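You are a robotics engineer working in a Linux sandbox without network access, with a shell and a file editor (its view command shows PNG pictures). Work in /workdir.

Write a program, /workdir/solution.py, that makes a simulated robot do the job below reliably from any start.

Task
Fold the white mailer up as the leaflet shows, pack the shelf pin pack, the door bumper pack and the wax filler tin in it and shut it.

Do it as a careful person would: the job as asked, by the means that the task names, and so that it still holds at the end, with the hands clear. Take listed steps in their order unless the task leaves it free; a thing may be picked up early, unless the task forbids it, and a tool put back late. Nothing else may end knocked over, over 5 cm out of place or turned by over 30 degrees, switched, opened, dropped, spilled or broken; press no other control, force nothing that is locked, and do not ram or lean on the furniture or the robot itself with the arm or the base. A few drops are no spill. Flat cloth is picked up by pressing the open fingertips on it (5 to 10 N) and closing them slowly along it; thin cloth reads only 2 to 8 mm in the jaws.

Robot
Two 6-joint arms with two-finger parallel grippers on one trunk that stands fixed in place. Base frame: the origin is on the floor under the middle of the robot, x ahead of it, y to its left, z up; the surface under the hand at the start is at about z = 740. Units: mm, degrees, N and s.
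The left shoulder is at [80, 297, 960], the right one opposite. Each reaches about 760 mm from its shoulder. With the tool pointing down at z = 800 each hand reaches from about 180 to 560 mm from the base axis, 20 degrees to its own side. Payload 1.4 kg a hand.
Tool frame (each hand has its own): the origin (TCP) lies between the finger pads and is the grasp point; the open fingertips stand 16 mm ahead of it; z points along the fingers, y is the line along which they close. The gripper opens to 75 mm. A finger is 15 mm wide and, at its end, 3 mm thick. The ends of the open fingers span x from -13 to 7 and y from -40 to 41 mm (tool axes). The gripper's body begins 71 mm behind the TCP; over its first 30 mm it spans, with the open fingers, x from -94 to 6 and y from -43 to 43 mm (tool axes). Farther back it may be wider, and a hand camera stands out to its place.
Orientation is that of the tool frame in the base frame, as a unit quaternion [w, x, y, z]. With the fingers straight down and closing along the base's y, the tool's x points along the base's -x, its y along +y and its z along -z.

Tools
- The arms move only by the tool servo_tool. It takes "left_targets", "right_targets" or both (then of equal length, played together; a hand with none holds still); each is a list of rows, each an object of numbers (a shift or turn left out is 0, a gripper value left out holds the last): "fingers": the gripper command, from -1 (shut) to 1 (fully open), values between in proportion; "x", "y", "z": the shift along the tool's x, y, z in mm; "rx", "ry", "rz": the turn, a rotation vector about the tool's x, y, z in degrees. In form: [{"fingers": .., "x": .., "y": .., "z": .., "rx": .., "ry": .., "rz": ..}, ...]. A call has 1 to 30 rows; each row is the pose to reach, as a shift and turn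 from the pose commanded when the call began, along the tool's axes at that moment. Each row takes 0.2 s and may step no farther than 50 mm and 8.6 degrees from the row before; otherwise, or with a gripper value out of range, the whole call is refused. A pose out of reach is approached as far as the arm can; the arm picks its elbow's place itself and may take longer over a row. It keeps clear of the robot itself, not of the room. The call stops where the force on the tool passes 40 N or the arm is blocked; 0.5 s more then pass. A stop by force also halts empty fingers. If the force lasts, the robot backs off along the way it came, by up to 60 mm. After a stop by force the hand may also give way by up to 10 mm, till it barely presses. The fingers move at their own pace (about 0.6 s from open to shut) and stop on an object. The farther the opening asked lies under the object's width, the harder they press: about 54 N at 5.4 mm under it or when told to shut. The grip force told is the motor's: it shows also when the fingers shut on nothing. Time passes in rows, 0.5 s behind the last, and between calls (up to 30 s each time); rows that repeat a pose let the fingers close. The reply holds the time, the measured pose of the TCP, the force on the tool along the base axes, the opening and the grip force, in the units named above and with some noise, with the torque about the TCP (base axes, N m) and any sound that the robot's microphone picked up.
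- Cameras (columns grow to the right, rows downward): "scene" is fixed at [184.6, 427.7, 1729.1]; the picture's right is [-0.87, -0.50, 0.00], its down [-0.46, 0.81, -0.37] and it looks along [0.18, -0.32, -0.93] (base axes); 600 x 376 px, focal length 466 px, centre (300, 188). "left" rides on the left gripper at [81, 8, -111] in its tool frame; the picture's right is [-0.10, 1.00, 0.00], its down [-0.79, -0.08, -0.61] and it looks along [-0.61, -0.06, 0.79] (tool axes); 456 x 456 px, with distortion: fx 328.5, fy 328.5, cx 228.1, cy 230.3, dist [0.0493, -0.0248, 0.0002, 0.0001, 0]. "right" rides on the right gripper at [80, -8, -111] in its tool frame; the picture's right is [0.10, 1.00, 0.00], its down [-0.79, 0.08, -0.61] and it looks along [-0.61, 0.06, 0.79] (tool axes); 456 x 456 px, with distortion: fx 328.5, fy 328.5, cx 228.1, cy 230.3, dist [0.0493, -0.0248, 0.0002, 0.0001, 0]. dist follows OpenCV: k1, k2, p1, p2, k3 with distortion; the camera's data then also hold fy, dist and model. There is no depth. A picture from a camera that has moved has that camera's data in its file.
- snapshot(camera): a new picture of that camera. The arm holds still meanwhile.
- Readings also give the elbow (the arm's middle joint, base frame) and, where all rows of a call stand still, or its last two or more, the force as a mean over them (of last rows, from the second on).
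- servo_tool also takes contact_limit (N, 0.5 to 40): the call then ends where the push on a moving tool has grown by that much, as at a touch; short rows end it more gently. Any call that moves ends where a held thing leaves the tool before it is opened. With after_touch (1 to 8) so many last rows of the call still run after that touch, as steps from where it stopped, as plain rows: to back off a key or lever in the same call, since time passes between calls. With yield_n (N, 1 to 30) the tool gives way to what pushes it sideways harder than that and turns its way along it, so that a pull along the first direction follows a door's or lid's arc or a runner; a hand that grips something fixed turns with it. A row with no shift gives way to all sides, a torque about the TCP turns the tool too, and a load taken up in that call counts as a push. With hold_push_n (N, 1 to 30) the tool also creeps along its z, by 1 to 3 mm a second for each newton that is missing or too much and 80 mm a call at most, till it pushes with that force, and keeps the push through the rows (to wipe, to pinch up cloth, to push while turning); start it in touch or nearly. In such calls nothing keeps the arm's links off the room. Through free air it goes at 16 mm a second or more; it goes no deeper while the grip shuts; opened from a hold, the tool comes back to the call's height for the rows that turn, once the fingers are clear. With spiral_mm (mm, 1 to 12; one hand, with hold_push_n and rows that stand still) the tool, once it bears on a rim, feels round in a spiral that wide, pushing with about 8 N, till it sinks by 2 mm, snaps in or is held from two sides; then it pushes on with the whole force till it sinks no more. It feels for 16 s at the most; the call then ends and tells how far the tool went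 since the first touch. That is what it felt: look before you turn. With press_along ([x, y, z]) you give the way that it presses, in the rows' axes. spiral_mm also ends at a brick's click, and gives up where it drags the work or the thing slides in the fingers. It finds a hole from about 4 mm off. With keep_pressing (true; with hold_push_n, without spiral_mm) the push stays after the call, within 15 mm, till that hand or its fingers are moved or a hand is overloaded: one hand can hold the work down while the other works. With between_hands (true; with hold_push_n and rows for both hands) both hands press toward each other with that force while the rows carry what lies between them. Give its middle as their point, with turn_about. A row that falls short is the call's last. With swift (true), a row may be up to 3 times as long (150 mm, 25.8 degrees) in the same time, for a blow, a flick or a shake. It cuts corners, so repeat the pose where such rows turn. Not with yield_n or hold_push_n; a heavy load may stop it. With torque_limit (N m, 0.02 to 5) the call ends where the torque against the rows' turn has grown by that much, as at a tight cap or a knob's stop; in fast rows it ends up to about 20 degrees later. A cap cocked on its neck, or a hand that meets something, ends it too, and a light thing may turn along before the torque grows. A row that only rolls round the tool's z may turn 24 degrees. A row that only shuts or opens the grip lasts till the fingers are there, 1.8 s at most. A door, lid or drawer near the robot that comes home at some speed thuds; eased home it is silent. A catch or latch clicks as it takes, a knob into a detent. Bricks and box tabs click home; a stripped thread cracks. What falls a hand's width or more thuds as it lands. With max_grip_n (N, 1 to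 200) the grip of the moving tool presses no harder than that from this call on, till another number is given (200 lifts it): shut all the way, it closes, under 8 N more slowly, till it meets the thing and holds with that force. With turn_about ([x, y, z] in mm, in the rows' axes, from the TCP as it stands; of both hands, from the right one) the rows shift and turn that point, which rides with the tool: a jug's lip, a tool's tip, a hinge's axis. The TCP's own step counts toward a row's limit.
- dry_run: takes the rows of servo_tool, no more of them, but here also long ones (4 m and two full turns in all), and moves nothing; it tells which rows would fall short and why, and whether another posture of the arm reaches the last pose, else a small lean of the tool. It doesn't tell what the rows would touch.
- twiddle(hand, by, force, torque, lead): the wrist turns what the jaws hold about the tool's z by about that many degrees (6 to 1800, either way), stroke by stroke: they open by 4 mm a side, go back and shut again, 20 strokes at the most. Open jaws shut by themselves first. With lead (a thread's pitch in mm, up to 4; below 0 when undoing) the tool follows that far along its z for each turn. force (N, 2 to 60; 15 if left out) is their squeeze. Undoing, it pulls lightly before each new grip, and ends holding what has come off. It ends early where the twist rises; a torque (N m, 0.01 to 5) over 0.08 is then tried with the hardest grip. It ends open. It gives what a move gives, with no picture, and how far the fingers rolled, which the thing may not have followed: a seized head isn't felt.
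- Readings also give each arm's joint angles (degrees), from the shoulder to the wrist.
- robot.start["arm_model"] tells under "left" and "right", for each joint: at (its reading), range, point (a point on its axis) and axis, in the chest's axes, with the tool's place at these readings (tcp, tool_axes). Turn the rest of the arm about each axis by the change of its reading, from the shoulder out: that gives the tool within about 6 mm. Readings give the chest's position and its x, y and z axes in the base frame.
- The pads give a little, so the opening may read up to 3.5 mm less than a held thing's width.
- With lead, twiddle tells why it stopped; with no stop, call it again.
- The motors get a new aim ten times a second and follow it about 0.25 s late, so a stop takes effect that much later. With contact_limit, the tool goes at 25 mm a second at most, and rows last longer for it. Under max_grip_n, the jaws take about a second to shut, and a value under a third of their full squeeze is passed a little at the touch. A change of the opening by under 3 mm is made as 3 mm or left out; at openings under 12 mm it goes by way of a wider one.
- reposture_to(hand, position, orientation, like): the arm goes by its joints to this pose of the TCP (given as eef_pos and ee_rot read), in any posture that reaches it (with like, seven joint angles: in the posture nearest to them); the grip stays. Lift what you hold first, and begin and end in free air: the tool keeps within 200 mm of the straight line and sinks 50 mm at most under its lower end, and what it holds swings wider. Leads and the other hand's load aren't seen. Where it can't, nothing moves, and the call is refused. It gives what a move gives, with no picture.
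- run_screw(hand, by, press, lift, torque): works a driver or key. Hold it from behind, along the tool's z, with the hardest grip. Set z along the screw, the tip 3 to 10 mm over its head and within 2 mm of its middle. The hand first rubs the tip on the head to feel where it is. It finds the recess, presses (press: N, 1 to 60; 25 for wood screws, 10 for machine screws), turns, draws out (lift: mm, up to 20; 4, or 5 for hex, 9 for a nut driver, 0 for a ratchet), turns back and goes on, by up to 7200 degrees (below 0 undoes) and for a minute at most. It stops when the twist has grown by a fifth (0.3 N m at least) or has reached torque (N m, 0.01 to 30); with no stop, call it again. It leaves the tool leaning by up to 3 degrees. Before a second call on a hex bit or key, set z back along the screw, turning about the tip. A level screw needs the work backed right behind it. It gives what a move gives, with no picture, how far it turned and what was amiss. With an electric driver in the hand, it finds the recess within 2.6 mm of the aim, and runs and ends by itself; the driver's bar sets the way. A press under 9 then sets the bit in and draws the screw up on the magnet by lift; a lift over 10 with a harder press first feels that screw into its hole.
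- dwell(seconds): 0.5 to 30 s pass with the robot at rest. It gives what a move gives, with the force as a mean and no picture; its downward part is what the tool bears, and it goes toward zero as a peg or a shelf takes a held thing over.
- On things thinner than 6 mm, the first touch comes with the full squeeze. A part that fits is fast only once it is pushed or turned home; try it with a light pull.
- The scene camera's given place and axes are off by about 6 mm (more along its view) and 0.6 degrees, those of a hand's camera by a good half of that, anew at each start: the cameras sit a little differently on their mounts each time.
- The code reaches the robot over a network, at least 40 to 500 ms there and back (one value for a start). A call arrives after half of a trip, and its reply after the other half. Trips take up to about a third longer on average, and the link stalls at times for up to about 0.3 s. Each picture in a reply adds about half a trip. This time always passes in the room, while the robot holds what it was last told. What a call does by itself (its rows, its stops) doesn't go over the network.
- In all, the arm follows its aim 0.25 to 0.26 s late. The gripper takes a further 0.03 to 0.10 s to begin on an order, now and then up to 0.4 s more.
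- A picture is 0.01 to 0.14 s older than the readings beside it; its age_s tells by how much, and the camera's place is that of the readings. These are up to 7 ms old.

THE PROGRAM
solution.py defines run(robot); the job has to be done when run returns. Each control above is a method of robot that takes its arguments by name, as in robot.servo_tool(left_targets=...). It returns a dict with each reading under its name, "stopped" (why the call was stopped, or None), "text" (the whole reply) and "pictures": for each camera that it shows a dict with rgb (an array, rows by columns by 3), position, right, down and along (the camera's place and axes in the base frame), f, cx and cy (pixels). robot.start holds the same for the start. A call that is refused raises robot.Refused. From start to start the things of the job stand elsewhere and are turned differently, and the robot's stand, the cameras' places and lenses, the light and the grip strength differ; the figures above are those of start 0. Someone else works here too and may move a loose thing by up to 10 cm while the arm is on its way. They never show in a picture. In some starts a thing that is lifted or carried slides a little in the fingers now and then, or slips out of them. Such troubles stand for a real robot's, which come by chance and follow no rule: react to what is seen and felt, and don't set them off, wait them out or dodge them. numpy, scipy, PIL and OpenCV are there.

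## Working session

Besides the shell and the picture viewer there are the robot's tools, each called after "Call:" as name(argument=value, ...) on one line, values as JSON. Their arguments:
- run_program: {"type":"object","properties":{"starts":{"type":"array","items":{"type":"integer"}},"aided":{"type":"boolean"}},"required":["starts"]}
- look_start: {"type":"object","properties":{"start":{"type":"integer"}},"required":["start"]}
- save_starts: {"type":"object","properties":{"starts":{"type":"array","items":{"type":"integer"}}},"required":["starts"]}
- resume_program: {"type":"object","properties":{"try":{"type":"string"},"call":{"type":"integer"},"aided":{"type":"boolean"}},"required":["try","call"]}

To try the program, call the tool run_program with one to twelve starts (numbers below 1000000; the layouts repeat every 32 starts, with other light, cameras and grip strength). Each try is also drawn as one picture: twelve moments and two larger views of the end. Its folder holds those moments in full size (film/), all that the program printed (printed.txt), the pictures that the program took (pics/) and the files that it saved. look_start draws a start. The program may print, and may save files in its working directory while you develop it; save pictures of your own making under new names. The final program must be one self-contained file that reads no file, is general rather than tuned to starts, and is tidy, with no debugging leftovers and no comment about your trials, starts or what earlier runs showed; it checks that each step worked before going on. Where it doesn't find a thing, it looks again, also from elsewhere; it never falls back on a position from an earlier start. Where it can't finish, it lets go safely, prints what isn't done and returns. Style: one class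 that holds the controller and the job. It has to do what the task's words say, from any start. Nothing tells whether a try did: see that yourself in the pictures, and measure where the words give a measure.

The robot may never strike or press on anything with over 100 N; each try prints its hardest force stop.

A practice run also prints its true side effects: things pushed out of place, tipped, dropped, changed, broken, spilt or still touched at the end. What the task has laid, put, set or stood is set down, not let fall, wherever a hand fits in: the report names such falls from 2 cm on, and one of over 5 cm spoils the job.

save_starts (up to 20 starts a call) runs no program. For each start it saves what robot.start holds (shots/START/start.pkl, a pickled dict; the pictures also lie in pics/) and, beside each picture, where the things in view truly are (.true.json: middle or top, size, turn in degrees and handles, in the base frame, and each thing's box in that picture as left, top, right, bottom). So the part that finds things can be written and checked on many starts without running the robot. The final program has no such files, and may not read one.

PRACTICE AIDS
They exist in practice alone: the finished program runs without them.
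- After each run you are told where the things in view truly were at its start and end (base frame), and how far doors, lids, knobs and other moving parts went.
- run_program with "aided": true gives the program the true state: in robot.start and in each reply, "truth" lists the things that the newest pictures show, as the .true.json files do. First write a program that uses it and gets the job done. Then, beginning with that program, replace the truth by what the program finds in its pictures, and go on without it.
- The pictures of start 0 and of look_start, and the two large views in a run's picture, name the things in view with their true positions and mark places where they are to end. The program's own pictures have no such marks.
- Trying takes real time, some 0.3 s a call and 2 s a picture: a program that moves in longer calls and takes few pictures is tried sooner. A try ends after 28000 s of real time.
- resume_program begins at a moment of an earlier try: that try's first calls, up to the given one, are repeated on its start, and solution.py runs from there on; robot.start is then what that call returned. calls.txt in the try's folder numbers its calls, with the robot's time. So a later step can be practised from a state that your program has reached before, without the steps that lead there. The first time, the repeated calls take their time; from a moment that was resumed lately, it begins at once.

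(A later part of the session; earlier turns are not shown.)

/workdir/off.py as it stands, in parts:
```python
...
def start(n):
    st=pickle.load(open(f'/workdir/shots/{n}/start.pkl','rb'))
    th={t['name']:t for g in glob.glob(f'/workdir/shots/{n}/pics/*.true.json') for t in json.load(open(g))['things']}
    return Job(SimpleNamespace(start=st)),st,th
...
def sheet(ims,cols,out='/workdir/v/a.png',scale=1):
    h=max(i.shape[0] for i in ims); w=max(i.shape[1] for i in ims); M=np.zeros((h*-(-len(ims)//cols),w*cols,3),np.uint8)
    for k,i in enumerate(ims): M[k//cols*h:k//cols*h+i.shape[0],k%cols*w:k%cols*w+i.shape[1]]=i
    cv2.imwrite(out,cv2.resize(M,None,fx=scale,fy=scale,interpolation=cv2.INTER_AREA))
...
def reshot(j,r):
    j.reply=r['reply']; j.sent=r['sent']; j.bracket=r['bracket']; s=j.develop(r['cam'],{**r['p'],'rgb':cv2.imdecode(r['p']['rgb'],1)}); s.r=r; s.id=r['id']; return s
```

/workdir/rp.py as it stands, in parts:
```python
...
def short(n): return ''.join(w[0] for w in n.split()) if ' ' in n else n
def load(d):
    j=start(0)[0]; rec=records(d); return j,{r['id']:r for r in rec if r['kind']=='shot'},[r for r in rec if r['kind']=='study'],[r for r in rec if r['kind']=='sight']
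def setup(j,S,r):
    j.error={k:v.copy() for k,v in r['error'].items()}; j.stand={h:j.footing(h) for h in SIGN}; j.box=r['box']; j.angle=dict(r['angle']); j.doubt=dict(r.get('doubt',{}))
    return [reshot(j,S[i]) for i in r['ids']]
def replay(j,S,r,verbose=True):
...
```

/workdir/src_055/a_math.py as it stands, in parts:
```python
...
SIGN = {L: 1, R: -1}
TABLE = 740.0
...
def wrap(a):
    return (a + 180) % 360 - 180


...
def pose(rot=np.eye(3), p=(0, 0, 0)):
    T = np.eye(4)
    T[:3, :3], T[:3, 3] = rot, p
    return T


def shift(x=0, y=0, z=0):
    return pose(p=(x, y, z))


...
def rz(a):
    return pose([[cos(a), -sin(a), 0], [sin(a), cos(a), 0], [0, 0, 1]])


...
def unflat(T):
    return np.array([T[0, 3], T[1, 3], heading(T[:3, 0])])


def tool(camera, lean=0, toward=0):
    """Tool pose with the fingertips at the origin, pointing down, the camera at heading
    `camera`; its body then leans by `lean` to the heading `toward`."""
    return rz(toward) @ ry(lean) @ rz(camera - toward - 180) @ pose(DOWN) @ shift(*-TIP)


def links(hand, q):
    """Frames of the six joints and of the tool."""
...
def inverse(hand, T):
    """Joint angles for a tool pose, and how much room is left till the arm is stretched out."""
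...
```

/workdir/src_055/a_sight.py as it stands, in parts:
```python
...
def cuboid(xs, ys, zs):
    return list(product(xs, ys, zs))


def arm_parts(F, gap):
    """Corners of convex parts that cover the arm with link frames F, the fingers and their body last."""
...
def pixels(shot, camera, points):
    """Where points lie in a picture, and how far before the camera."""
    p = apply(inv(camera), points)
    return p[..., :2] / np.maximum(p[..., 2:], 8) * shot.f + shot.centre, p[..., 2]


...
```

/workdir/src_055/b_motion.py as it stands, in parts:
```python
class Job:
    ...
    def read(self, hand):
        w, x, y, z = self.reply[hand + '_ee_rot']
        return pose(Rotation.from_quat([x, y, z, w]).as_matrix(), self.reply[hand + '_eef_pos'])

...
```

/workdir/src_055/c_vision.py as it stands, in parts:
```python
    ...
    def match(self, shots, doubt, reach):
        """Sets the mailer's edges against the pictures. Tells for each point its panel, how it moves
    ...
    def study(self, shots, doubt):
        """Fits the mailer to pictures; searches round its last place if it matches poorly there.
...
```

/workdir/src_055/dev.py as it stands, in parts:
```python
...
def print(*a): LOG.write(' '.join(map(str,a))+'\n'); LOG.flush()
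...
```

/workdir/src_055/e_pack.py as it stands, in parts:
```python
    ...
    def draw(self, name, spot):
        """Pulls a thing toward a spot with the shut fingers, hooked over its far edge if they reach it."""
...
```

View /workdir/v/a.png

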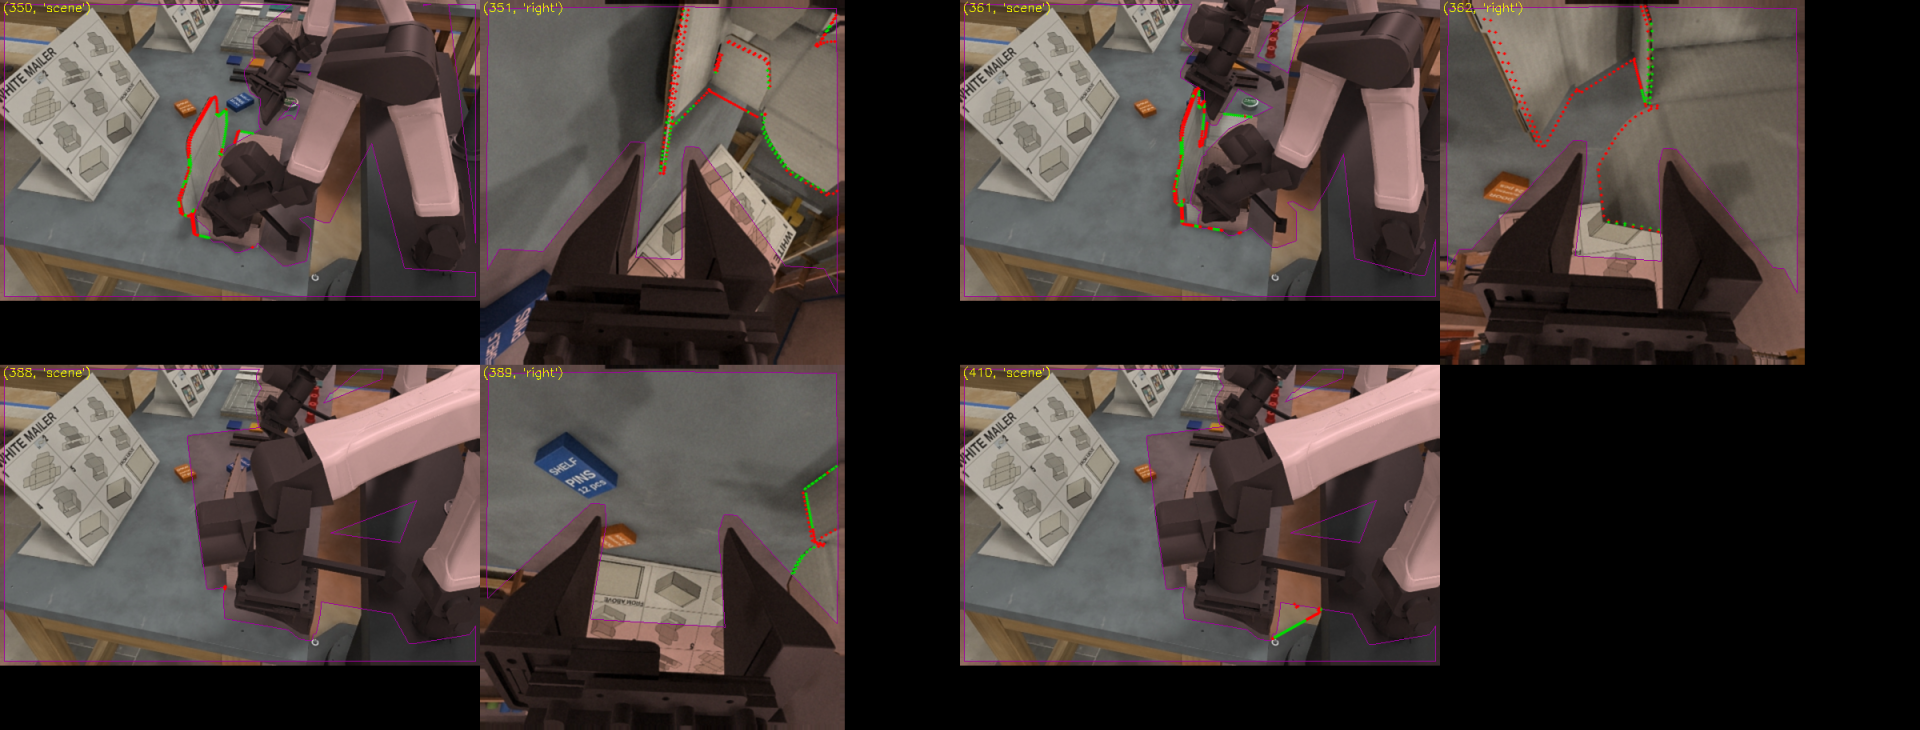

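```bash
cd /workdir; cat > lookstat.py <<'E'
import re,glob,sys,numpy as np
from collections import defaultdict
D=defaultdict(list)
for d in sorted(g for r in sys.argv[1:] for g in glob.glob(f'runs/{r}_start*')):
    step=''
    for l in open(d+'/log.txt'):
        if l[:2]=='==': step=l.split()[1]
        m=re.match(r'\[(\d+)\] look (\w+) ([\d.]+)( e\[([^\]]*)\])?',l)
        if m: D[step,m[2]].append((float(m[3]),np.abs(np.array(m[5].split(),float)) if m[5] else np.zeros(3),d[-3:]+':'+m[1]))
for k,v in D.items():
    s=np.array([a[0] for a in v]); e=np.array([a[1][:2].max() for a in v])
    print(f'{k[0]:13}{k[1]:16} n{len(v):3} share med {np.median(s):.2f} min {s.min():.2f} ({v[s.argmin()][2]})  err p90 {np.percentile(e,90):.1f} max {e.max():.1f} ({v[e.argmax()][2]})')
E
python3 lookstat.py 055; grep -n -B8 -A14 TROUBLE runs/055_start159/log.txt | cut -c1-200;  grep -n -B8 -A14 TROUBLE runs/055_start157/log.txt | cut -c1-200; grep -n -B5 -A8 "passed its" runs/055_start147/log.txt | cut -c1-200
```

```text
calibrate    calibrate        n 26 share med 1.00 min 0.41 (158:56)  err p90 25.0 max 526.5 (158:41)
turn         drag             n 49 share med 0.96 min 0.79 (157:99)  err p90 0.0 max 2.8 (147:57)
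front        pinch_up         n 44 share med 0.97 min 0.92 (155:100)  err p90 0.0 max 0.0 (140:80)
front        stand_up         n 12 share med 0.93 min 0.88 (155:111)  err p90 0.0 max 2.6 (157:157)
carry        step_carry       n 11 share med 0.93 min 0.88 (153:128)  err p90 2.2 max 2.3 (157:165)
front_ears   hold_down        n 11 share med 0.93 min 0.89 (144:125)  err p90 0.0 max 0.0 (140:133)
front_ears   twist_in         n 44 share med 0.86 min 0.73 (140:149)  err p90 2.1 max 3.2 (155:141)
crease_sides pinch_up         n 52 share med 0.87 min 0.76 (151:151)  err p90 2.9 max 3.3 (155:170)
back_ears    pinch_up         n 88 share med 0.89 min 0.76 (153:248)  err p90 2.4 max 3.1 (155:243)
back_ears    stand_up         n 23 share med 0.88 min 0.79 (151:233)  err p90 2.3 max 3.1 (153:244)
left_side    hold_down        n 11 share med 0.75 min 0.65 (153:294)  err p90 2.4 max 2.6 (157:363)
left_side    raise_back       n 33 share med 0.88 min 0.73 (155:293)  err p90 2.8 max 3.7 (155:293)
left_side    step_left_side   n 11 share med 0.75 min 0.57 (143:312)  err p90 2.2 max 3.5 (144:312)
left_side    lift_side        n 11 share med 0.78 min 0.71 (143:322)  err p90 2.6 max 3.8 (153:330)
left_side    roll_side        n 11 share med 0.65 min 0.55 (155:332)  err p90 3.0 max 4.8 (159:350)
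right_side   lift_side        n 12 share med 0.55 min 0.48 (157:433)  err p90 10.4 max 11.8 (159:374)
right_side   roll_side        n 11 share med 0.53 min 0.44 (146:373)  err p90 11.4 max 13.9 (140:378)
pack         step_pack        n 11 share med 0.68 min 0.56 (156:389)  err p90 9.3 max 9.6 (140:408)
pack         pack             n 30 share med 0.74 min 0.60 (153:430)  err p90 8.4 max 9.1 (155:409)
wings        take_wall        n 20 share med 0.68 min 0.55 (144:505)  err p90 3.2 max 3.3 (140:520)
wings        step_wings       n 20 share med 0.72 min 0.56 (144:479)  err p90 2.9 max 3.9 (157:547)
wings        pin              n 20 share med 0.67 min 0.51 (151:505)  err p90 3.9 max 5.0 (159:576)
wings        fold_wing        n 40 share med 0.68 min 0.54 (155:484)  err p90 4.8 max 10.7 (155:527)
tuck         step_tuck        n 20 share med 0.66 min 0.62 (144:548)  err p90 3.6 max 4.6 (155:531)
lid          step_lid         n 10 share med 0.76 min 0.70 (155:564)  err p90 13.2 max 13.9 (144:571)
crease_sides recover          n  3 share med 0.92 min 0.86 (157:224)  err p90 0.0 max 0.0 (157:219)
right_side   recover          n  8 share med 0.70 min 0.65 (159:410)  err p90 2.5 max 2.6 (159:407)
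right_side   take_wall        n  1 share med 0.59 min 0.59 (159:428)  err p90 0.0 max 0.0 (159:428)
118-[363] jaws l [-93 29 20] e[-1 -2 -2] F[0 -4 10] g9.6/2 lt:63 li:116
119-[364] 13 l [-93 30 19] e[-1 -2 -2] F[-1 -6 16] g9.6/1 lfe:90 lt:76 li:104
120-  [365] !!  click, click
121-[365] 18 l [-93 30 18] e[-1 -2 -2] F[0 -5 21] g9.6/1 lt:83 li:98
122-== right_side [370] t=700
123-[374] look lift_side 0.56 e[11.8 -3.  -2.3] ri=28(+0~2)  front:88
124-[376] gripped r [193 -4 19] e[-2 -4 -2] F[2 -1 2] g2.3/33 ri:30
125-[377] lifted (89, 24) r [116 -7 105] e[16 -7 -4] F[6 -4 0] g2.3/33 B(419,206,-92,0) ro:67 ri:25
126:  [385] TROUBLE the mailer is not to be seen @ study:776 study:1914 look:757 roll_side:1275 step_right_side:1449
127-[388] then l [-101 9 18] e[-10 -6 -2] F[-2 -1 17] g9.0/30 B(373,128,-84,0) ro:35 lid:-4 ri:29
128-[388] then r [81 30 134] e[6 0 -2] F[2 0 -1] g49.6/0
129-[399] look recover 0.70 ro=36(+0~20)? rt=2(+0~20)? ri=28(+0~20)? rfe=92(+0~20)? rbe=92(+0~20)?  B(372,140,-82,0) ro:33 lid:-1
130-[401] look recover 0.71 e[ 2.4  0.4 -0.2] ro=36(+0~20)? rt=2(+0~20)? ri=28(+0~20)? rfe=92(+0~20)? rbe=92(+0~20)? 
131-[404] look recover 0.73 ro=34(+1~2) rt=2(+1~20) ri=28(-1~20) rfe=92(+1~20) rbe=87(+0~2) 
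132-[407] look recover 0.70 e[ 0.2  2.6 -0.1] rt=2(+1~20) ri=28(-1~20) rfe=92(+2~2) 
133-[410] look recover 0.65 rt=2(+1~20) ri=28(-1~20) 
134-[413] look recover 0.71 rt=2(+1~20) ri=28(-1~20) 
135-[416] look recover 0.68 rt=2(+1~20) ri=28(-1~20) 
136-[419] look recover 0.70 rt=2(+1~20) ri=28(-1~20) 
137-[428] look take_wall 0.59 rt=2(+0~20)? ri=28(+0~20)? 
138-[430] gripped l [-89 -20 40] e[1 -6 -6] F[0 0 2] g9.0/36 B(372,142,-82,0)
139-[433] look lift_side 0.59 rt=2(+1~20) ri=28(-1~20) 
140-[437] look roll_side 0.53 e[ 1.3  2.7 -1. ] rt=2(+1~20) ri=28(-0~20)  B(382,117,-90,0) lt:81 li:99
73-[187] look twist_in 0.93 lfe=-14(+1~2) 
74-[189] gripped l [-124 -74 40] e[-1 -3 1] F[0 0 1] g2.3/30 B(376,199,-90,1) ro:-4 front:88 ri:2
75-[190] over l [-55 -46 42] e[4 2 2] F[1 3 -1] g2.3/30 ro:-0 front:88 ri:0 lfe:153
76-[196] look twist_in 0.82 lfe=92(+1~2)  lfe:91
77-== crease_sides [196] t=359
78-[202] look pinch_up 0.91 e[2.3 0.7 0.1]  B(375,195,-90,0)
79-[208] squeezed l [209 29 12] e[14 -4 12] F[-2 -3 22] g61.1/0
80-  [209] !! stopped in row 1 (left hand): the force on the tool passed its limit a 
81:  [209] TROUBLE stopped in row 1 (left hand): the force on the tool passed its limit at 40 N (the readings are from after the  @ pinch_up:1127 crease:1146 step_crease_sides:1413
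82-[212] then l [227 45 4] e[0 0 0] F[0 0 2] g1.0/0
83-[212] then r [594 -114 203] e[0 0 0] F[0 0 0] g0.0/0
84-[219] look recover 0.93 front=89(-0~20) ri=1(+0~20)? rfe=94(+0~20)? lfe=92(+1~20)  B(375,197,-90,0)
85-[221] look recover 0.92 front=89(+0~2) ri=1(+0~20)? rfe=94(+0~20)? lfe=93(+2~2) 
86-[224] look recover 0.86 ri=1(+1~2) rfe=92(+1~2) 
87-[234] look pinch_up 0.96 e[3.1 0.7 0. ] ri=0(+0~2) 
88-[240] squeezed l [199 33 1] e[4 0 0] F[3 0 13] g62.0/7
89-[241] pinched l [199 33 1] e[4 0 0] F[3 0 13] g62.0/7
90-[242] tilted l [184 31 26] e[2 -2 -1] F[3 0 16] g60.4/10 rt:2 ri:52
91-[248] look pinch_up 0.85 e[3.3 0.7 0.6] ri=25(-2~12)  B(374,199,-91,0) rt:-0 ri:27
92-[252] look pinch_up 0.99 ri=27(+0~2) 
93-[255] look pinch_up 0.91 
94-[260] squeezed l [-197 31 -1] e[-2 -2 -2] F[-2 1 13] g64.0/13 B(374,201,-91,0)
95-[261] pinched l [-197 31 -1] e[-2 -2 -2] F[-1 1 13] g64.0/12
25-[60] dragged r [128 -91 1] e[3 4 -1] F[-2 -2 4] g0.0/11
26-[61] dragged 4/6/6 [410. 150.  -5.] l [-17 97 -1] e[-17 2 -3] F[4 0 6] g0.0/10 B(394,165,-21,0)
27-[61] dragged r [126 -91 0] e[1 4 -2] F[-3 -1 6] g0.0/11
28-[66] look drag 0.97 
29-[70] look drag 0.98 
30:  [73] !! stopped in row 7 (right hand): the force on the tool passed its limit  
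31-[78] look drag 0.98  B(393,155,-15,0)
32-== front [79] t=107
33-[82] look pinch_up 0.99 
34-[88] squeezed l [-34 -92 -3] e[1 0 -3] F[1 -3 14] g67.8/15
35-[89] squeezed l [-33 -93 -3] e[2 -2 -3] F[0 -2 12] g61.7/10 front:1
36-[90] pinched l [-33 -93 -3] e[2 -2 -3] F[-1 -2 13] g61.7/11
37-[91] tilted l [-33 -81 20] e[2 1 -5] F[-3 -4 16] g61.4/9 front:48
38-[97] look pinch_up 0.99 front=22(-0~2)  B(394,158,-15,0) front:23
```

```bash
cd /workdir; cat > t50.py <<'E'
from rp import *
j,S,T,_=load('055_start157')
ims=[]
for r in T:
    if r['ids'][-1][0] in (202,):
        shots,bad=replay(j,S,r)
        ims+=[draw(j,s,1,f'{s.id}') for s in shots]
for k in S:
    if 209<k[0]<213: ims.append(draw(j,reshot(j,S[k]),1,str(k)))
sheet(ims,3,scale=1)
E
python3 t50.py; sed -n 1,40p runs/055_start157/log.txt | cut -c1-150; sed -n 200,216p runs/055_start157/calls.txt | cut -c1-200
```

```text
== calibrate [0] t=0
[2] look calibrate 0.98 e[-7.9  0.8  0.2]  B(462,302,-123,0)
[33] look calibrate 0.98 e[-8.   0.7  0.2] 
  bias [-0.5 -1.4  0. ] L [-0.4  0.3 -0.1  0.6 -0.8  1.8] R [-0.3  0.5  0.   1.7 -1.7  3.3] edge 302.0
[35] sight shel [680. -35.  10.] e[-1.  3.  1.]
[35] sight door [489.  48.  54.] e[0. 2. 1.]
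[35] sight wax  [456. -55.   0.] e[ 0.  2. -0.]
  side -126.0
== clear [35] t=55
[35] fetch shelf pin pack to (np.float64(537.0), np.float64(-80.0)) by [] 
[37] sight shel [682. -35.  10.] e[1. 3. 1.]
[39] hooked r [137 385 14] e[-3 0 0] F[0 1 3] g0.0/0
[40] drawn r [259 286 12] e[4 -3 -2] F[-2 2 4] g0.0/0
[45] sight shel [529. -84.  12.] e[-3.  2.  3.]
[45] fetch door bumper pack to (np.float64(347.0), np.float64(-70.0)) by [] 
[47] sight door [488.  48.  52.] e[-1.  2. -1.]
[49] hooked r [169 165 6] e[-1 -4 -7] F[1 1 4] g0.0/0
[50] drawn r [375 106 -2] e[29 -8 -15] F[-3 1 0] g0.0/0
[55] sight door [434. -38. 120.] e[-1.  0.  1.]
[55] fetch door bumper pack to (np.float64(397.0), np.float64(-50.0)) by [] 
[57] sight door [435. -36. 120.] e[0. 2. 1.]
[59] hooked r [267 183 10] e[-3 -2 -3] F[-2 0 5] g0.0/0
[60] drawn r [320 151 -1] e[20 -10 -14] F[-3 2 0] g0.0/0
[65] sight door [377. -63. 116.] e[2. 2. 2.]
[65] fetch wax filler tin to (np.float64(457.0), np.float64(-60.0)) by [(np.float64(-148.2554653403364), 24)] 
[67] sight wax  [459. -73.   0.] e[ 0.  4. -0.]
[70] sight wax  [459. -76.   0.] e[ 0.  1. -0.]
== turn [70] t=120
[74] look drag 0.96 
[77] dragged 1/16/16 [441.  270.5 -99.4] l [-60 84 0] e[0 -11 -2] F[2 4 7] g0.0/0 B(437,292,-107,0)
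[77] dragged r [215 -32 -2] e[15 -2 -4] F[-2 -5 8] g0.0/0
  [78] !! stopped in row 8 (right hand): the force on the tool passed its limit  
[83] look drag 0.96  B(429,294,-105,0)
[87] look drag 0.95 
[90] dragged 1/14/14 [424.5 260.1 -81.6] l [-61 179 1] e[-1 -6 -1] F[5 3 8] g0.0/0 B(430,275,-86,0)
[90] dragged r [134 -28 0] e[9 2 -2] F[-5 0 5] g0.0/0
[91] dragged 4/14/14 [420.1 227.1 -58.6] l [-63 178 0] e[-3 -7 -2] F[5 2 9] g0.0/0 B(418,256,-69,0)
[91] dragged r [136 -28 0] e[11 2 -2] F[-3 -3 6] g0.0/0
[92] dragged 7/14/14 [415.8 194.  -35.6] l [-65 176 0] e[-5 -9 -2] F[4 1 6] g0.0/0 B(403,229,-50,0)
[92] dragged r [134 -33 1] e[9 -3 -1] F[-3 -2 6] g0.0/0
200 369.4 s servo_tool
201 369.7 s snapshot
202 370.2 s snapshot
203 371.4 s servo_tool
204 372.4 s servo_tool
205 373.3 s servo_tool
206 374.5 s servo_tool
207 376.3 s servo_tool
208 378.1 s servo_tool
209 382.8 s servo_tool
210 383.1 s snapshot
211 383.5 s snapshot
212 383.9 s snapshot
213 385.2 s servo_tool
214 386.4 s servo_tool
215 387.8 s servo_tool
216 389.0 s servo_tool
```

View /workdir/v/a.png

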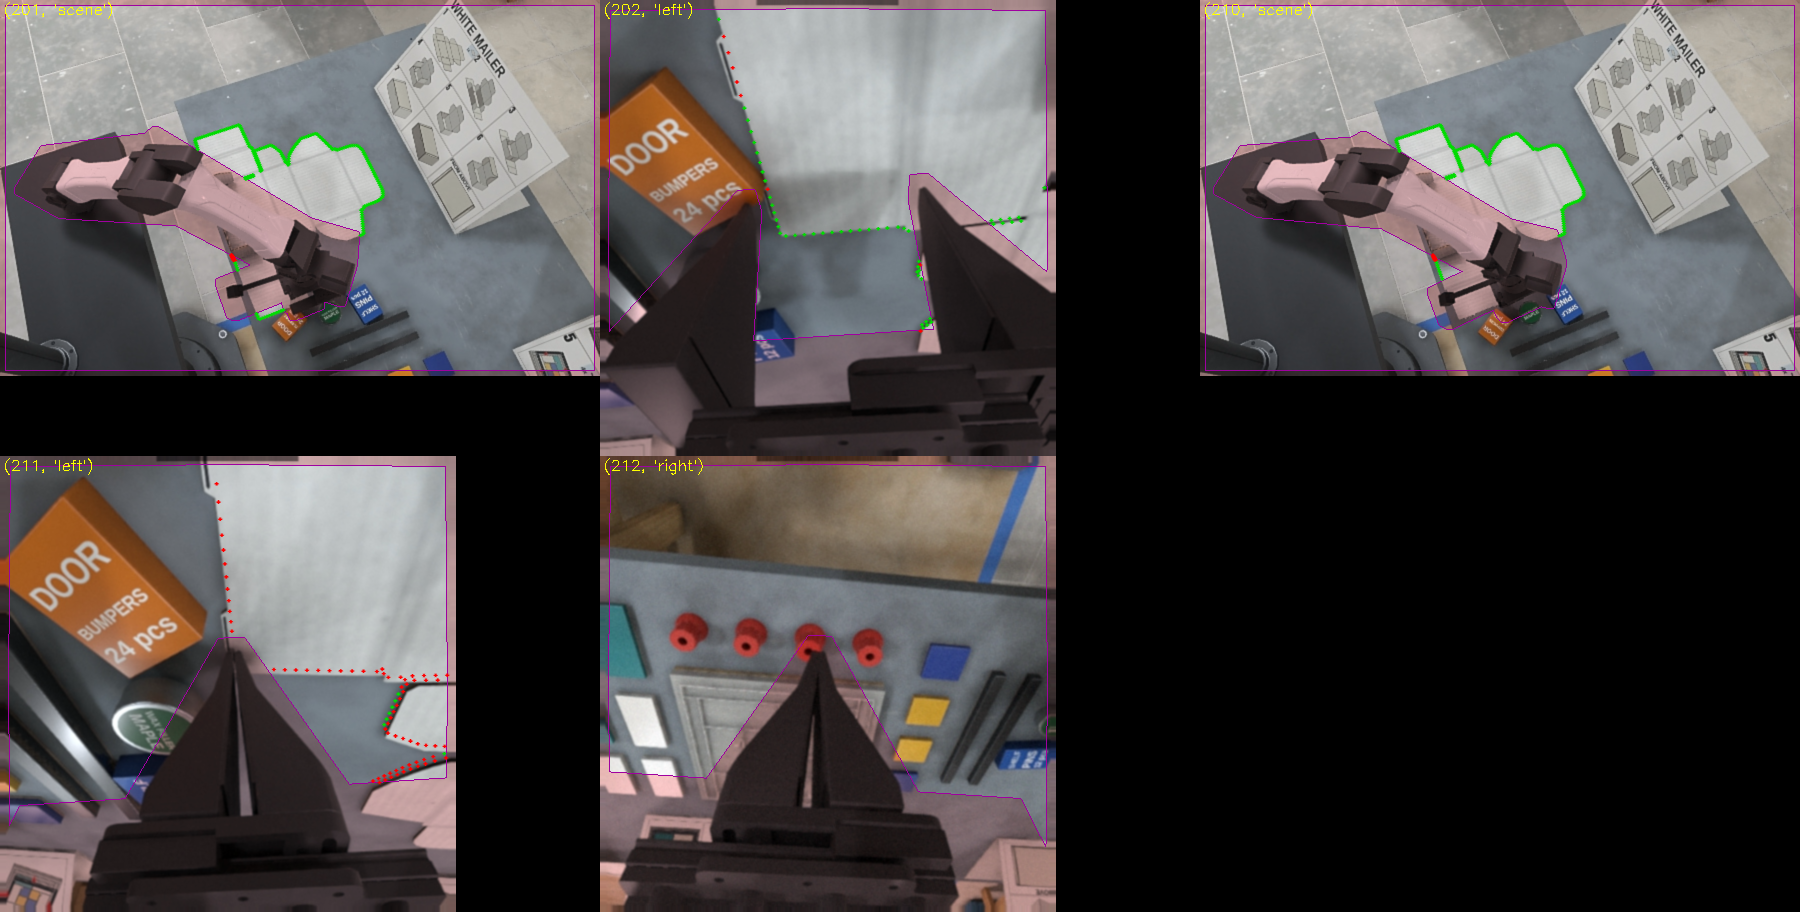

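```bash
cd /workdir; cat > t52.py <<'E'
from off import *
fs=[f'shots/{n}/pics/' for n in (20,6,5,16,29,7,31,1,27,3,11,2)]
ims=[]
for d in fs+['runs/053_start71/pics/','runs/053_start88/pics/','runs/055_start153/pics/','runs/054_start117/pics/']:
    g=sorted(glob.glob(d+'*scene.png'))[0]; im=cv2.imread(g); c=json.load(open(g[:-3]+'json'))
    C=pose(np.c_[c['right'],c['down'],c['along']],c['position']); sh=SimpleNamespace(f=c['f'],centre=np.array([c['cx'],c['cy']]))
    for p in [(270,400),(200,540),(100,580),(200,-540),(100,-580)]:
        a,b=pixels(sh,C,[(*p,940),(*p,0)])[0].astype(int)
        cv2.circle(im,tuple(a.tolist()),5,(0,0,255),-1); cv2.line(im,tuple(a.tolist()),tuple(b.tolist()),(0,255,255),1)
    ims.append(im)
sheet(ims,4,scale=.8)
E
python3 t52.py
```

```text
(no output)
```

View /workdir/v/a.png

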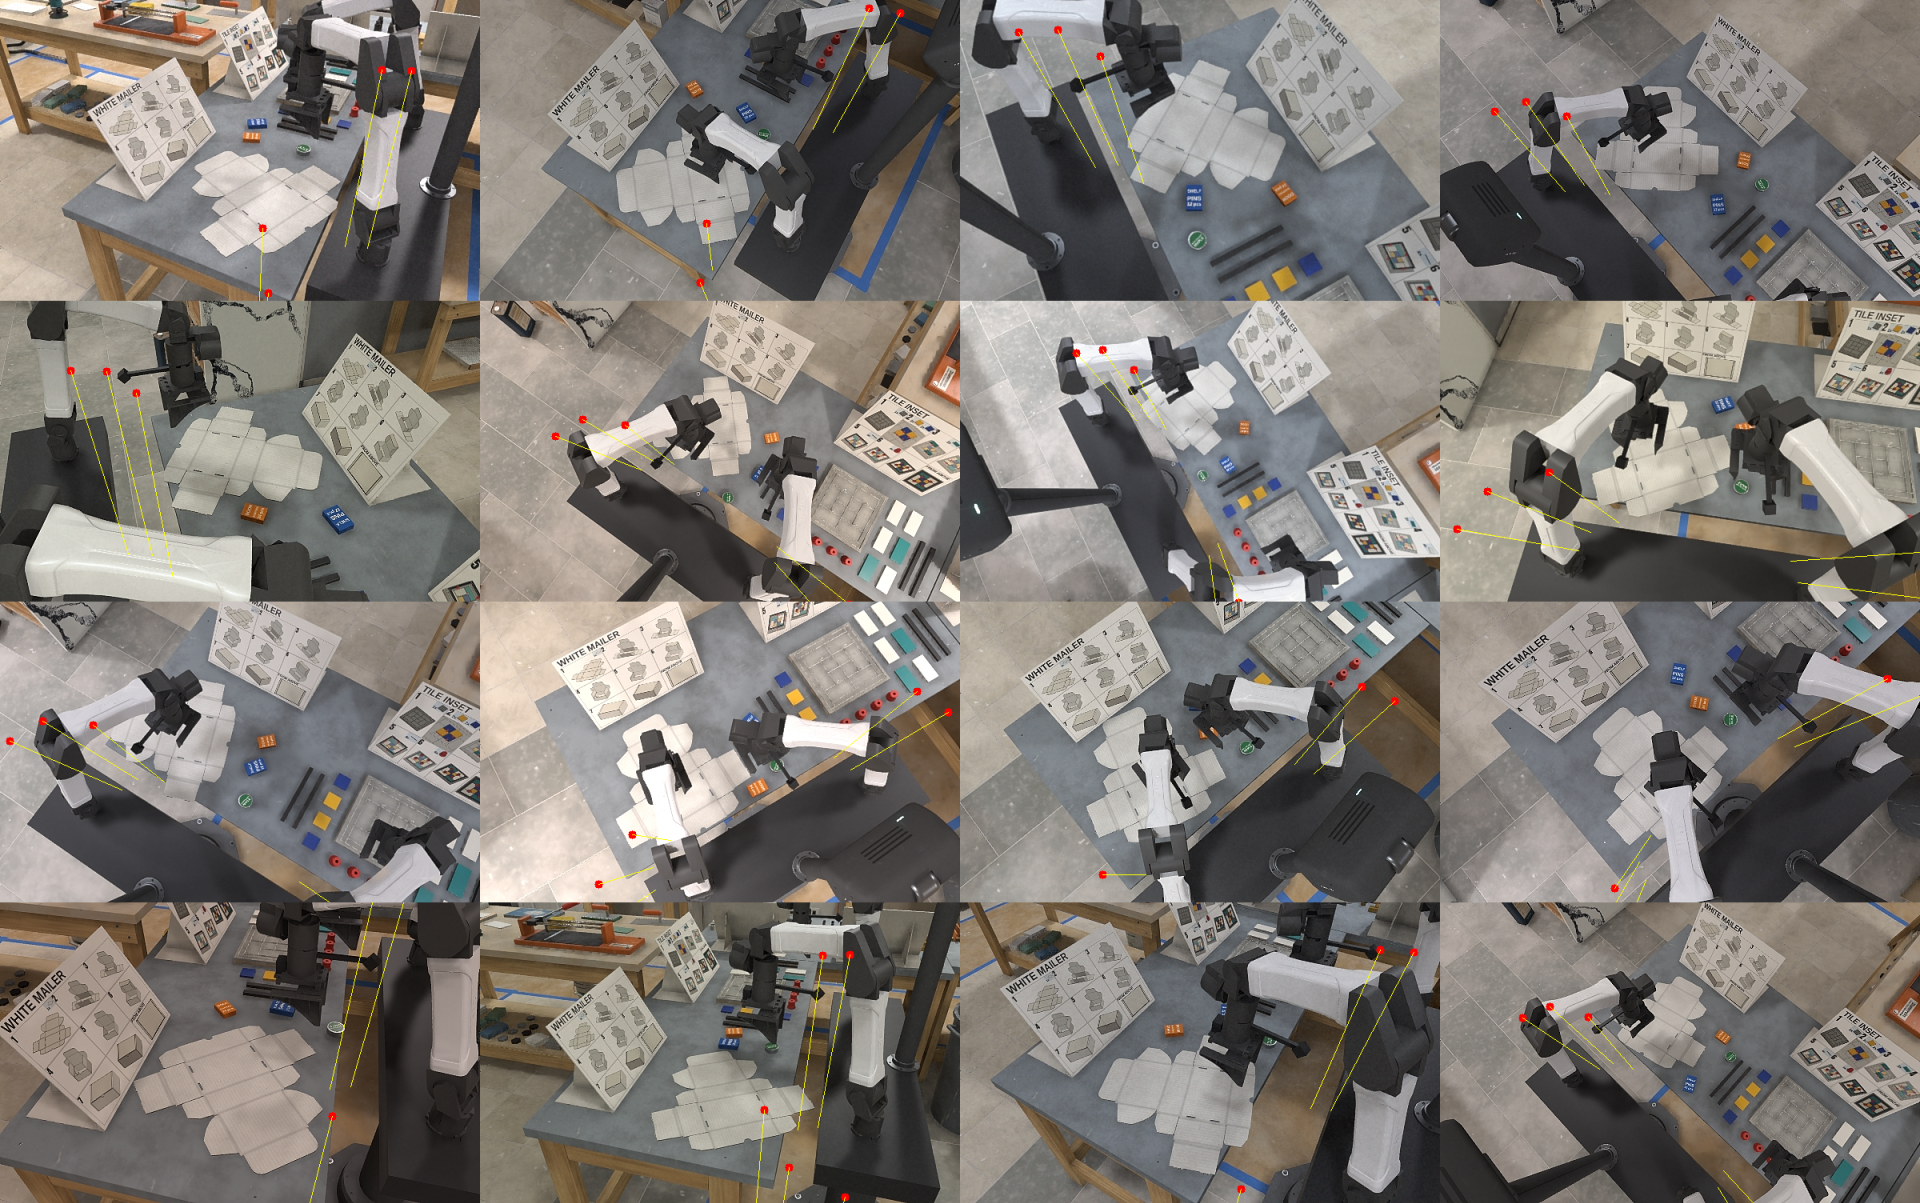

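```bash
cd /workdir; cat > t53.py <<'E'
from off import *
j=start(0)[0]
cams=[json.load(open(sorted(glob.glob(d+'/pics/*scene.json'))[0])) for d in sorted(glob.glob('runs/05[345]_start*'))+sorted(glob.glob('shots/*'))]
pts=np.array(cuboid(np.arange(240,620,20),np.arange(-230,400,20),[TABLE]))
box=(abs(pts[:,0]-385)<80)&(abs(pts[:,1]-120)<110)
for hand in SIGN:
  s=SIGN[hand]; res=[]
  for c in cams:
    C=pose(np.c_[c['right'],c['down'],c['along']],c['position']); sh=SimpleNamespace(f=c['f'],centre=np.array([1000,1000]))
    row=[]
    for swing in (0,20,40,55,70,85,100):
        T=shift(60,300*s)@rz(s*swing)@shift(210,100*s,TABLE+200)@tool(180)
        m=np.zeros((2000,2000),np.uint8)
        for corners in arm_parts(links(hand,inverse(hand,T)[0]),75):
            cv2.fillConvexPoly(m,cv2.convexHull(pixels(sh,C,corners)[0].astype(np.int32)),1)
        uv=pixels(sh,C,pts)[0].astype(int); h=m[uv[:,1],uv[:,0]]
        row.append((h.mean(),h[box].mean()))
    res.append(row)
  res=np.array(res)*100
  print(hand,'mean',res[...,0].mean(0),'max',res[...,0].max(0),'box max',res[...,1].max(0))
  for k in np.argsort(-res[:,4,0])[:5]: print(np.round(cams[k]['position']),res[k,:,0],res[k,:,1])
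E
python3 t53.py
```

```text
left mean [8.8 4.8 1.7 0.4 0.  0.  0. ] max [76.8 69.7 71.2 30.1  0.   0.   0. ] box max [100.  100.  100.   41.2   0.    0.    0. ]
[ 253.  363. 1762.] [6.2 0.  0.  0.  0.  0.  0. ] [0. 0. 0. 0. 0. 0. 0.]
[ 280.  324. 1714.] [3.8 0.  0.  0.  0.  0.  0. ] [0. 0. 0. 0. 0. 0. 0.]
[ 349.  274. 1719.] [1.8 0.  0.  0.  0.  0.  0. ] [0. 0. 0. 0. 0. 0. 0.]
[ 333.  297. 1827.] [3.3 0.  0.  0.  0.  0.  0. ] [0. 0. 0. 0. 0. 0. 0.]
[ 321.  819. 1448.] [48.8 39.5  0.   0.   0.   0.   0. ] [77.5 56.2  0.   0.   0.   0.   0. ]
right mean [0.5 0.  0.  0.  0.  0.  0. ] max [32.1  1.6  0.   0.   0.   0.   0. ] box max [0. 0. 0. 0. 0. 0. 0.]
[ 253.  363. 1762.] [0. 0. 0. 0. 0. 0. 0.] [0. 0. 0. 0. 0. 0. 0.]
[ 280.  324. 1714.] [0. 0. 0. 0. 0. 0. 0.] [0. 0. 0. 0. 0. 0. 0.]
[ 349.  274. 1719.] [0. 0. 0. 0. 0. 0. 0.] [0. 0. 0. 0. 0. 0. 0.]
[ 333.  297. 1827.] [0. 0. 0. 0. 0. 0. 0.] [0. 0. 0. 0. 0. 0. 0.]
[ 321.  819. 1448.] [0. 0. 0. 0. 0. 0. 0.] [0. 0. 0. 0. 0. 0. 0.]
```

```bash
cd /workdir; cat > t54.py <<'E'
from off import *
# floor-level plan views around the robot, to see the feet of furniture
ims=[]
for n in range(32):
    g=sorted(glob.glob(f'shots/{n}/pics/*scene.png'))[0]; im=cv2.imread(g); c=json.load(open(g[:-3]+'json'))
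    C=pose(np.c_[c['right'],c['down'],c['along']],c['position']); sh=SimpleNamespace(f=c['f'],centre=np.array([c['cx'],c['cy']]))
    y,x=np.meshgrid(np.arange(1500,200,-6.),np.arange(900,-500,-6.))
    uv,d=pixels(sh,C,np.dstack([x,y,0*x])); o=cv2.remap(im,uv.astype(np.float32),None,1)
    cv2.circle(o,(int((1500-300)/6),int((900-60)/6)),int(340/6),(0,0,255),1); cv2.putText(o,str(n),(3,14),0,.5,(0,255,255),1); ims.append(o)
sheet(ims,8)
E
python3 t54.py
```

```text
(no output)
```

View /workdir/v/a.png

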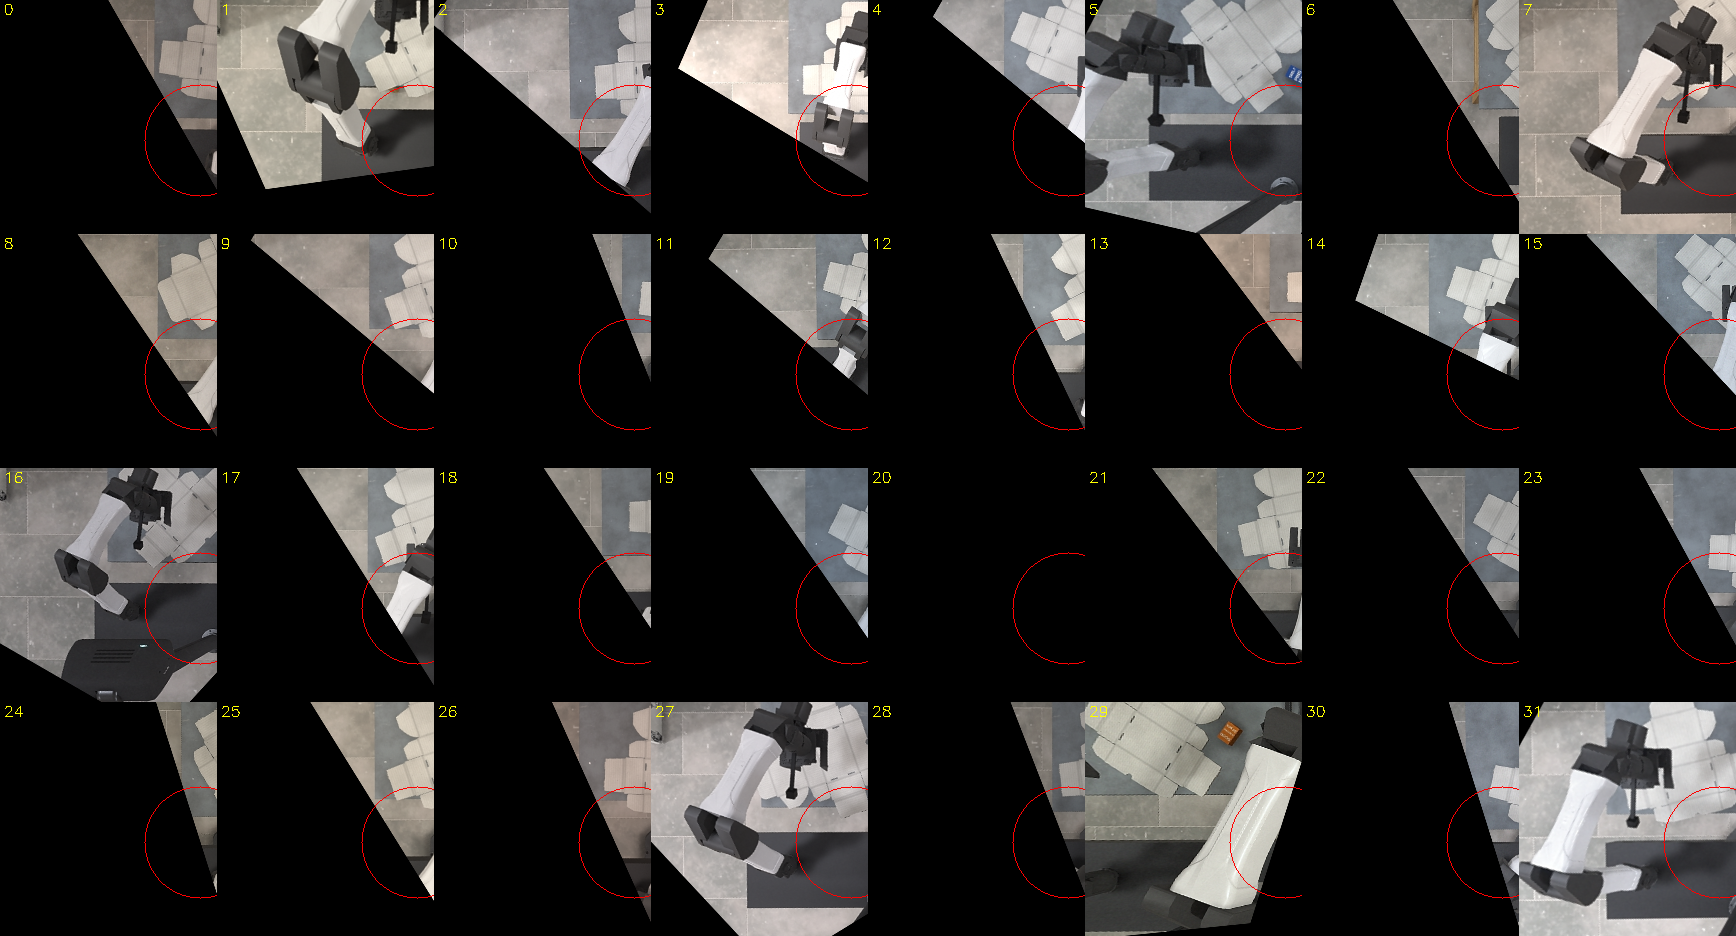

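```bash
cd /workdir; cat > t50.py <<'E'
from rp import *
j,S,T,_=load('055_start140')
ims=[]
for r in T:
    if r['who'] in('roll_side','step_pack','pack','take_wall','fold_wing','step_lid'):
        print(r['ids'][-1][0],r['who'],{short(k):(round(r['angle'][k]),round(v),r['doubt'].get(k,0)) for k,v in r['truth'].items() if abs(v-r['angle'][k])>1.5})
    if r['ids'][-1][0] in (378,408,485,489):
        shots,bad=replay(j,S,r)
        ims+=[draw(j,s,2 if s.camera=='scene' else 1,f'{s.id}') for s in shots]
ims=[i[150:606,300:900] if i.shape[0]>500 else i for i in ims]
sheet(ims,4,scale=.8)
E
python3 t50.py
```

```text
343 roll_side {'rbe': (93, 90, 2)}
378 roll_side {'back': (90, 88, 0), 'lid': (0, -2, 0), 'rbe': (93, 89, 2)}
378 roll_side  e[13.9  0.7 -0. ] ri=29(+1~6)
408 step_pack {}
408 step_pack  e[ 9.6  0.8 -0.8]
420 pack {}
451 pack {}
472 pack {}
486 take_wall {'li': (100, 98, 0)}
506 fold_wing {'li': (100, 98, 0), 'rt': (80, 78, 0)}
515 fold_wing {'li': (100, 98, 0), 'rt': (80, 78, 0), 'tuck': (0, -5, 0)}
520 take_wall {'li': (100, 98, 0), 'rt': (80, 78, 0), 'tuck': (0, -5, 0)}
540 fold_wing {'rt': (80, 78, 0), 'ri': (100, 102, 0), 'tuck': (0, -5, 0)}
549 fold_wing {'rt': (80, 78, 0), 'ri': (100, 102, 0), 'tuck': (0, -5, 0)}
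586 step_lid {'rt': (80, 78, 0), 'ri': (100, 102, 0)}
```

View /workdir/v/a.png

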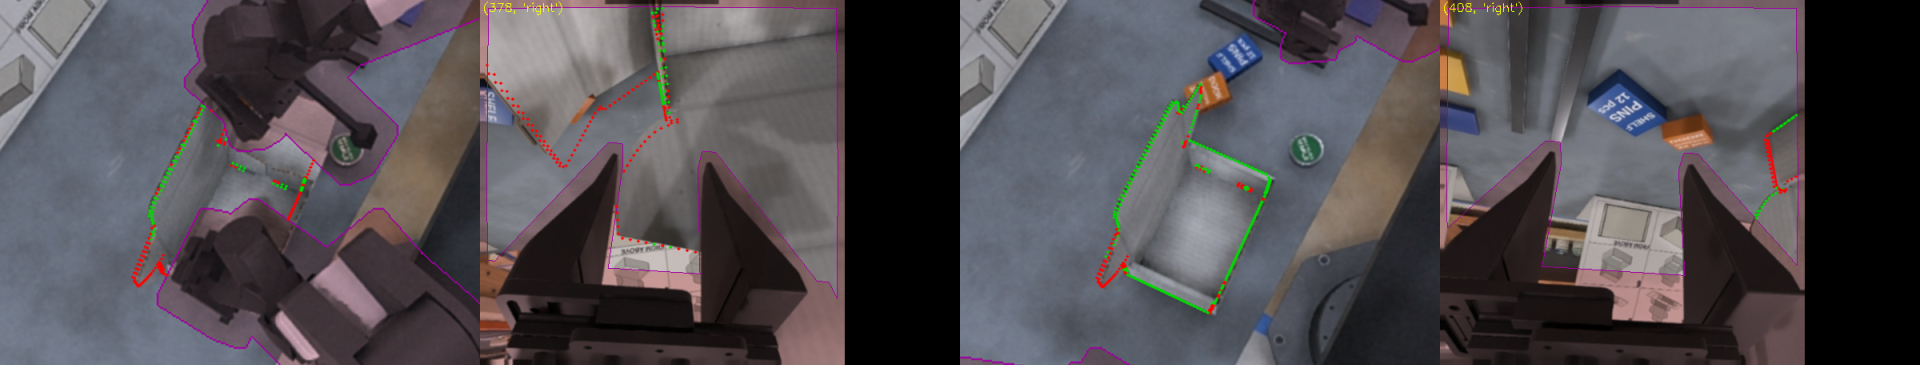

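```bash
cd /workdir; cat > t55.py <<'E'
from rp import *
from collections import defaultdict
import re
var=eval(sys.argv[1]); D=defaultdict(list)
for d in sys.argv[2:]:
    j,S,T,_=load('055_start'+d)
    marks=[(int(m[2]),m[1]) for m in re.finditer(r'== (\w+) \[(\d+)\]',open(f'runs/055_start{d}/log.txt').read())]
    carry={}
    for r in T:
        n=r['ids'][-1][0]; step=[s for k,s in marks if k<n][-1]
        if r['angle']['back']<80 or step=='lid': continue
        shots=setup(j,S,r)
        for k,v in var.items():
            if k=='back' and step not in('right_side','left_side'): continue
            if k not in j.doubt and not j.angle[k] or k=='back' and k not in j.doubt: j.doubt[k]=v; j.angle[k]=carry.get(k,j.angle[k])
        try: sh=j.study(shots,r['arg'])
        except Trouble: sh=0
        carry={k:j.angle[k] for k in var if k!='back' and abs(j.angle[k])<15}
        e=unflat(j.box)-r['B'][:3]-r['bias']
        D[step,r['who']].append((sh,abs(e[:2]).max(),abs(wrap(e[2])),j.angle['lid']-r['truth'].get('lid',np.nan),j.angle['tuck']-r['truth'].get('tuck',np.nan)))
for k,v in D.items():
    v=np.array(v); print(f'{k[0]:11}{k[1]:15} share {np.median(v[:,0]):.2f} min {v[:,0].min():.2f} err {np.median(v[:,1]):.1f} max {v[:,1].max():.1f} yaw {v[:,2].max():.1f} lid {np.nanmean(v[:,3]):.1f} {np.nanmax(abs(v[:,3])):.1f} tuck {np.nanmean(v[:,4]):.1f}')
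E
(python3 t55.py "{'lid':3,'tuck':3,'back':2}" 140 144 146 155 159 156 > /tmp/a1.txt 2>/dev/null &  python3 t55.py "{'lid':3,'tuck':3,'back':2,'left wing':2,'right wing':2}" 140 144 146 155 159 156 > /tmp/a2.txt 2>/dev/null; wait); cat /tmp/a1.txt; echo; cat /tmp/a2.txt
```

```text
left_side  step_left_side  share 0.76 min 0.65 err 1.5 max 3.6 yaw 0.7 lid nan nan tuck nan
left_side  lift_side       share 0.78 min 0.72 err 1.8 max 3.1 yaw 0.3 lid -0.4 0.7 tuck nan
left_side  roll_side       share 0.65 min 0.56 err 2.6 max 4.9 yaw 0.9 lid -0.2 0.6 tuck nan
right_side lift_side       share 0.79 min 0.77 err 1.1 max 1.9 yaw 0.6 lid -0.4 0.9 tuck nan
right_side roll_side       share 0.73 min 0.61 err 0.8 max 3.2 yaw 0.7 lid 1.4 2.8 tuck nan
pack       step_pack       share 0.64 min 0.57 err 7.8 max 11.3 yaw 1.6 lid -2.8 2.8 tuck 0.0
pack       pack            share 0.73 min 0.00 err 5.1 max 12.2 yaw 0.7 lid -0.3 2.8 tuck 0.0
wings      take_wall       share 0.70 min 0.56 err 1.4 max 2.9 yaw 0.8 lid 0.9 1.5 tuck 1.3
wings      step_wings      share 0.71 min 0.56 err 1.7 max 4.3 yaw 1.1 lid 0.5 1.0 tuck 1.4
wings      pin             share 0.65 min 0.59 err 2.1 max 4.1 yaw 0.6 lid 0.0 0.9 tuck nan
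wings      fold_wing       share 0.67 min 0.56 err 2.5 max 10.7 yaw 4.4 lid 0.5 3.3 tuck 1.9
tuck       step_tuck       share 0.67 min 0.62 err 1.7 max 3.4 yaw 0.7 lid 0.7 3.3 tuck 1.1
right_side recover         share 0.93 min 0.81 err 1.3 max 2.6 yaw 0.1 lid -0.4 0.7 tuck 0.3
right_side take_wall       share 0.84 min 0.84 err 1.1 max 1.1 yaw 0.0 lid -0.2 0.2 tuck 0.3
pack       recover         share 0.19 min 0.00 err 59.1 max 113.5 yaw 27.3 lid -2.8 2.8 tuck 0.0

left_side  step_left_side  share 0.76 min 0.68 err 1.5 max 3.7 yaw 0.7 lid nan nan tuck nan
left_side  lift_side       share 0.77 min 0.73 err 1.9 max 2.4 yaw 0.2 lid -0.1 0.7 tuck nan
left_side  roll_side       share 0.65 min 0.55 err 2.6 max 4.9 yaw 0.9 lid 0.1 1.0 tuck nan
right_side lift_side       share 0.80 min 0.78 err 1.2 max 1.8 yaw 0.4 lid -0.2 0.9 tuck nan
right_side roll_side       share 0.73 min 0.59 err 0.7 max 2.4 yaw 0.7 lid 1.6 2.8 tuck nan
pack       step_pack       share 0.66 min 0.56 err 8.0 max 10.9 yaw 1.4 lid -1.0 1.0 tuck 0.0
pack       pack            share 0.73 min 0.00 err 5.1 max 12.2 yaw 0.7 lid 0.6 2.2 tuck 0.0
wings      take_wall       share 0.70 min 0.55 err 1.5 max 3.0 yaw 0.9 lid 0.9 1.5 tuck 1.6
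wings      step_wings      share 0.71 min 0.55 err 1.9 max 4.3 yaw 1.1 lid 0.5 1.0 tuck 1.7
wings      pin             share 0.68 min 0.60 err 2.2 max 4.6 yaw 0.6 lid 0.3 0.8 tuck nan
wings      fold_wing       share 0.68 min 0.52 err 2.6 max 10.7 yaw 2.8 lid 0.6 3.3 tuck 2.5
tuck       step_tuck       share 0.67 min 0.62 err 1.7 max 3.4 yaw 0.7 lid 0.7 3.3 tuck 1.1
right_side recover         share 0.92 min 0.81 err 1.4 max 2.6 yaw 0.2 lid -0.7 1.0 tuck 0.3
right_side take_wall       share 0.82 min 0.82 err 1.1 max 1.1 yaw 0.0 lid -0.7 0.7 tuck 0.3
pack       recover         share 0.00 min 0.00 err 4.8 max 4.8 yaw 0.3 lid -1.0 1.0 tuck 0.0
```

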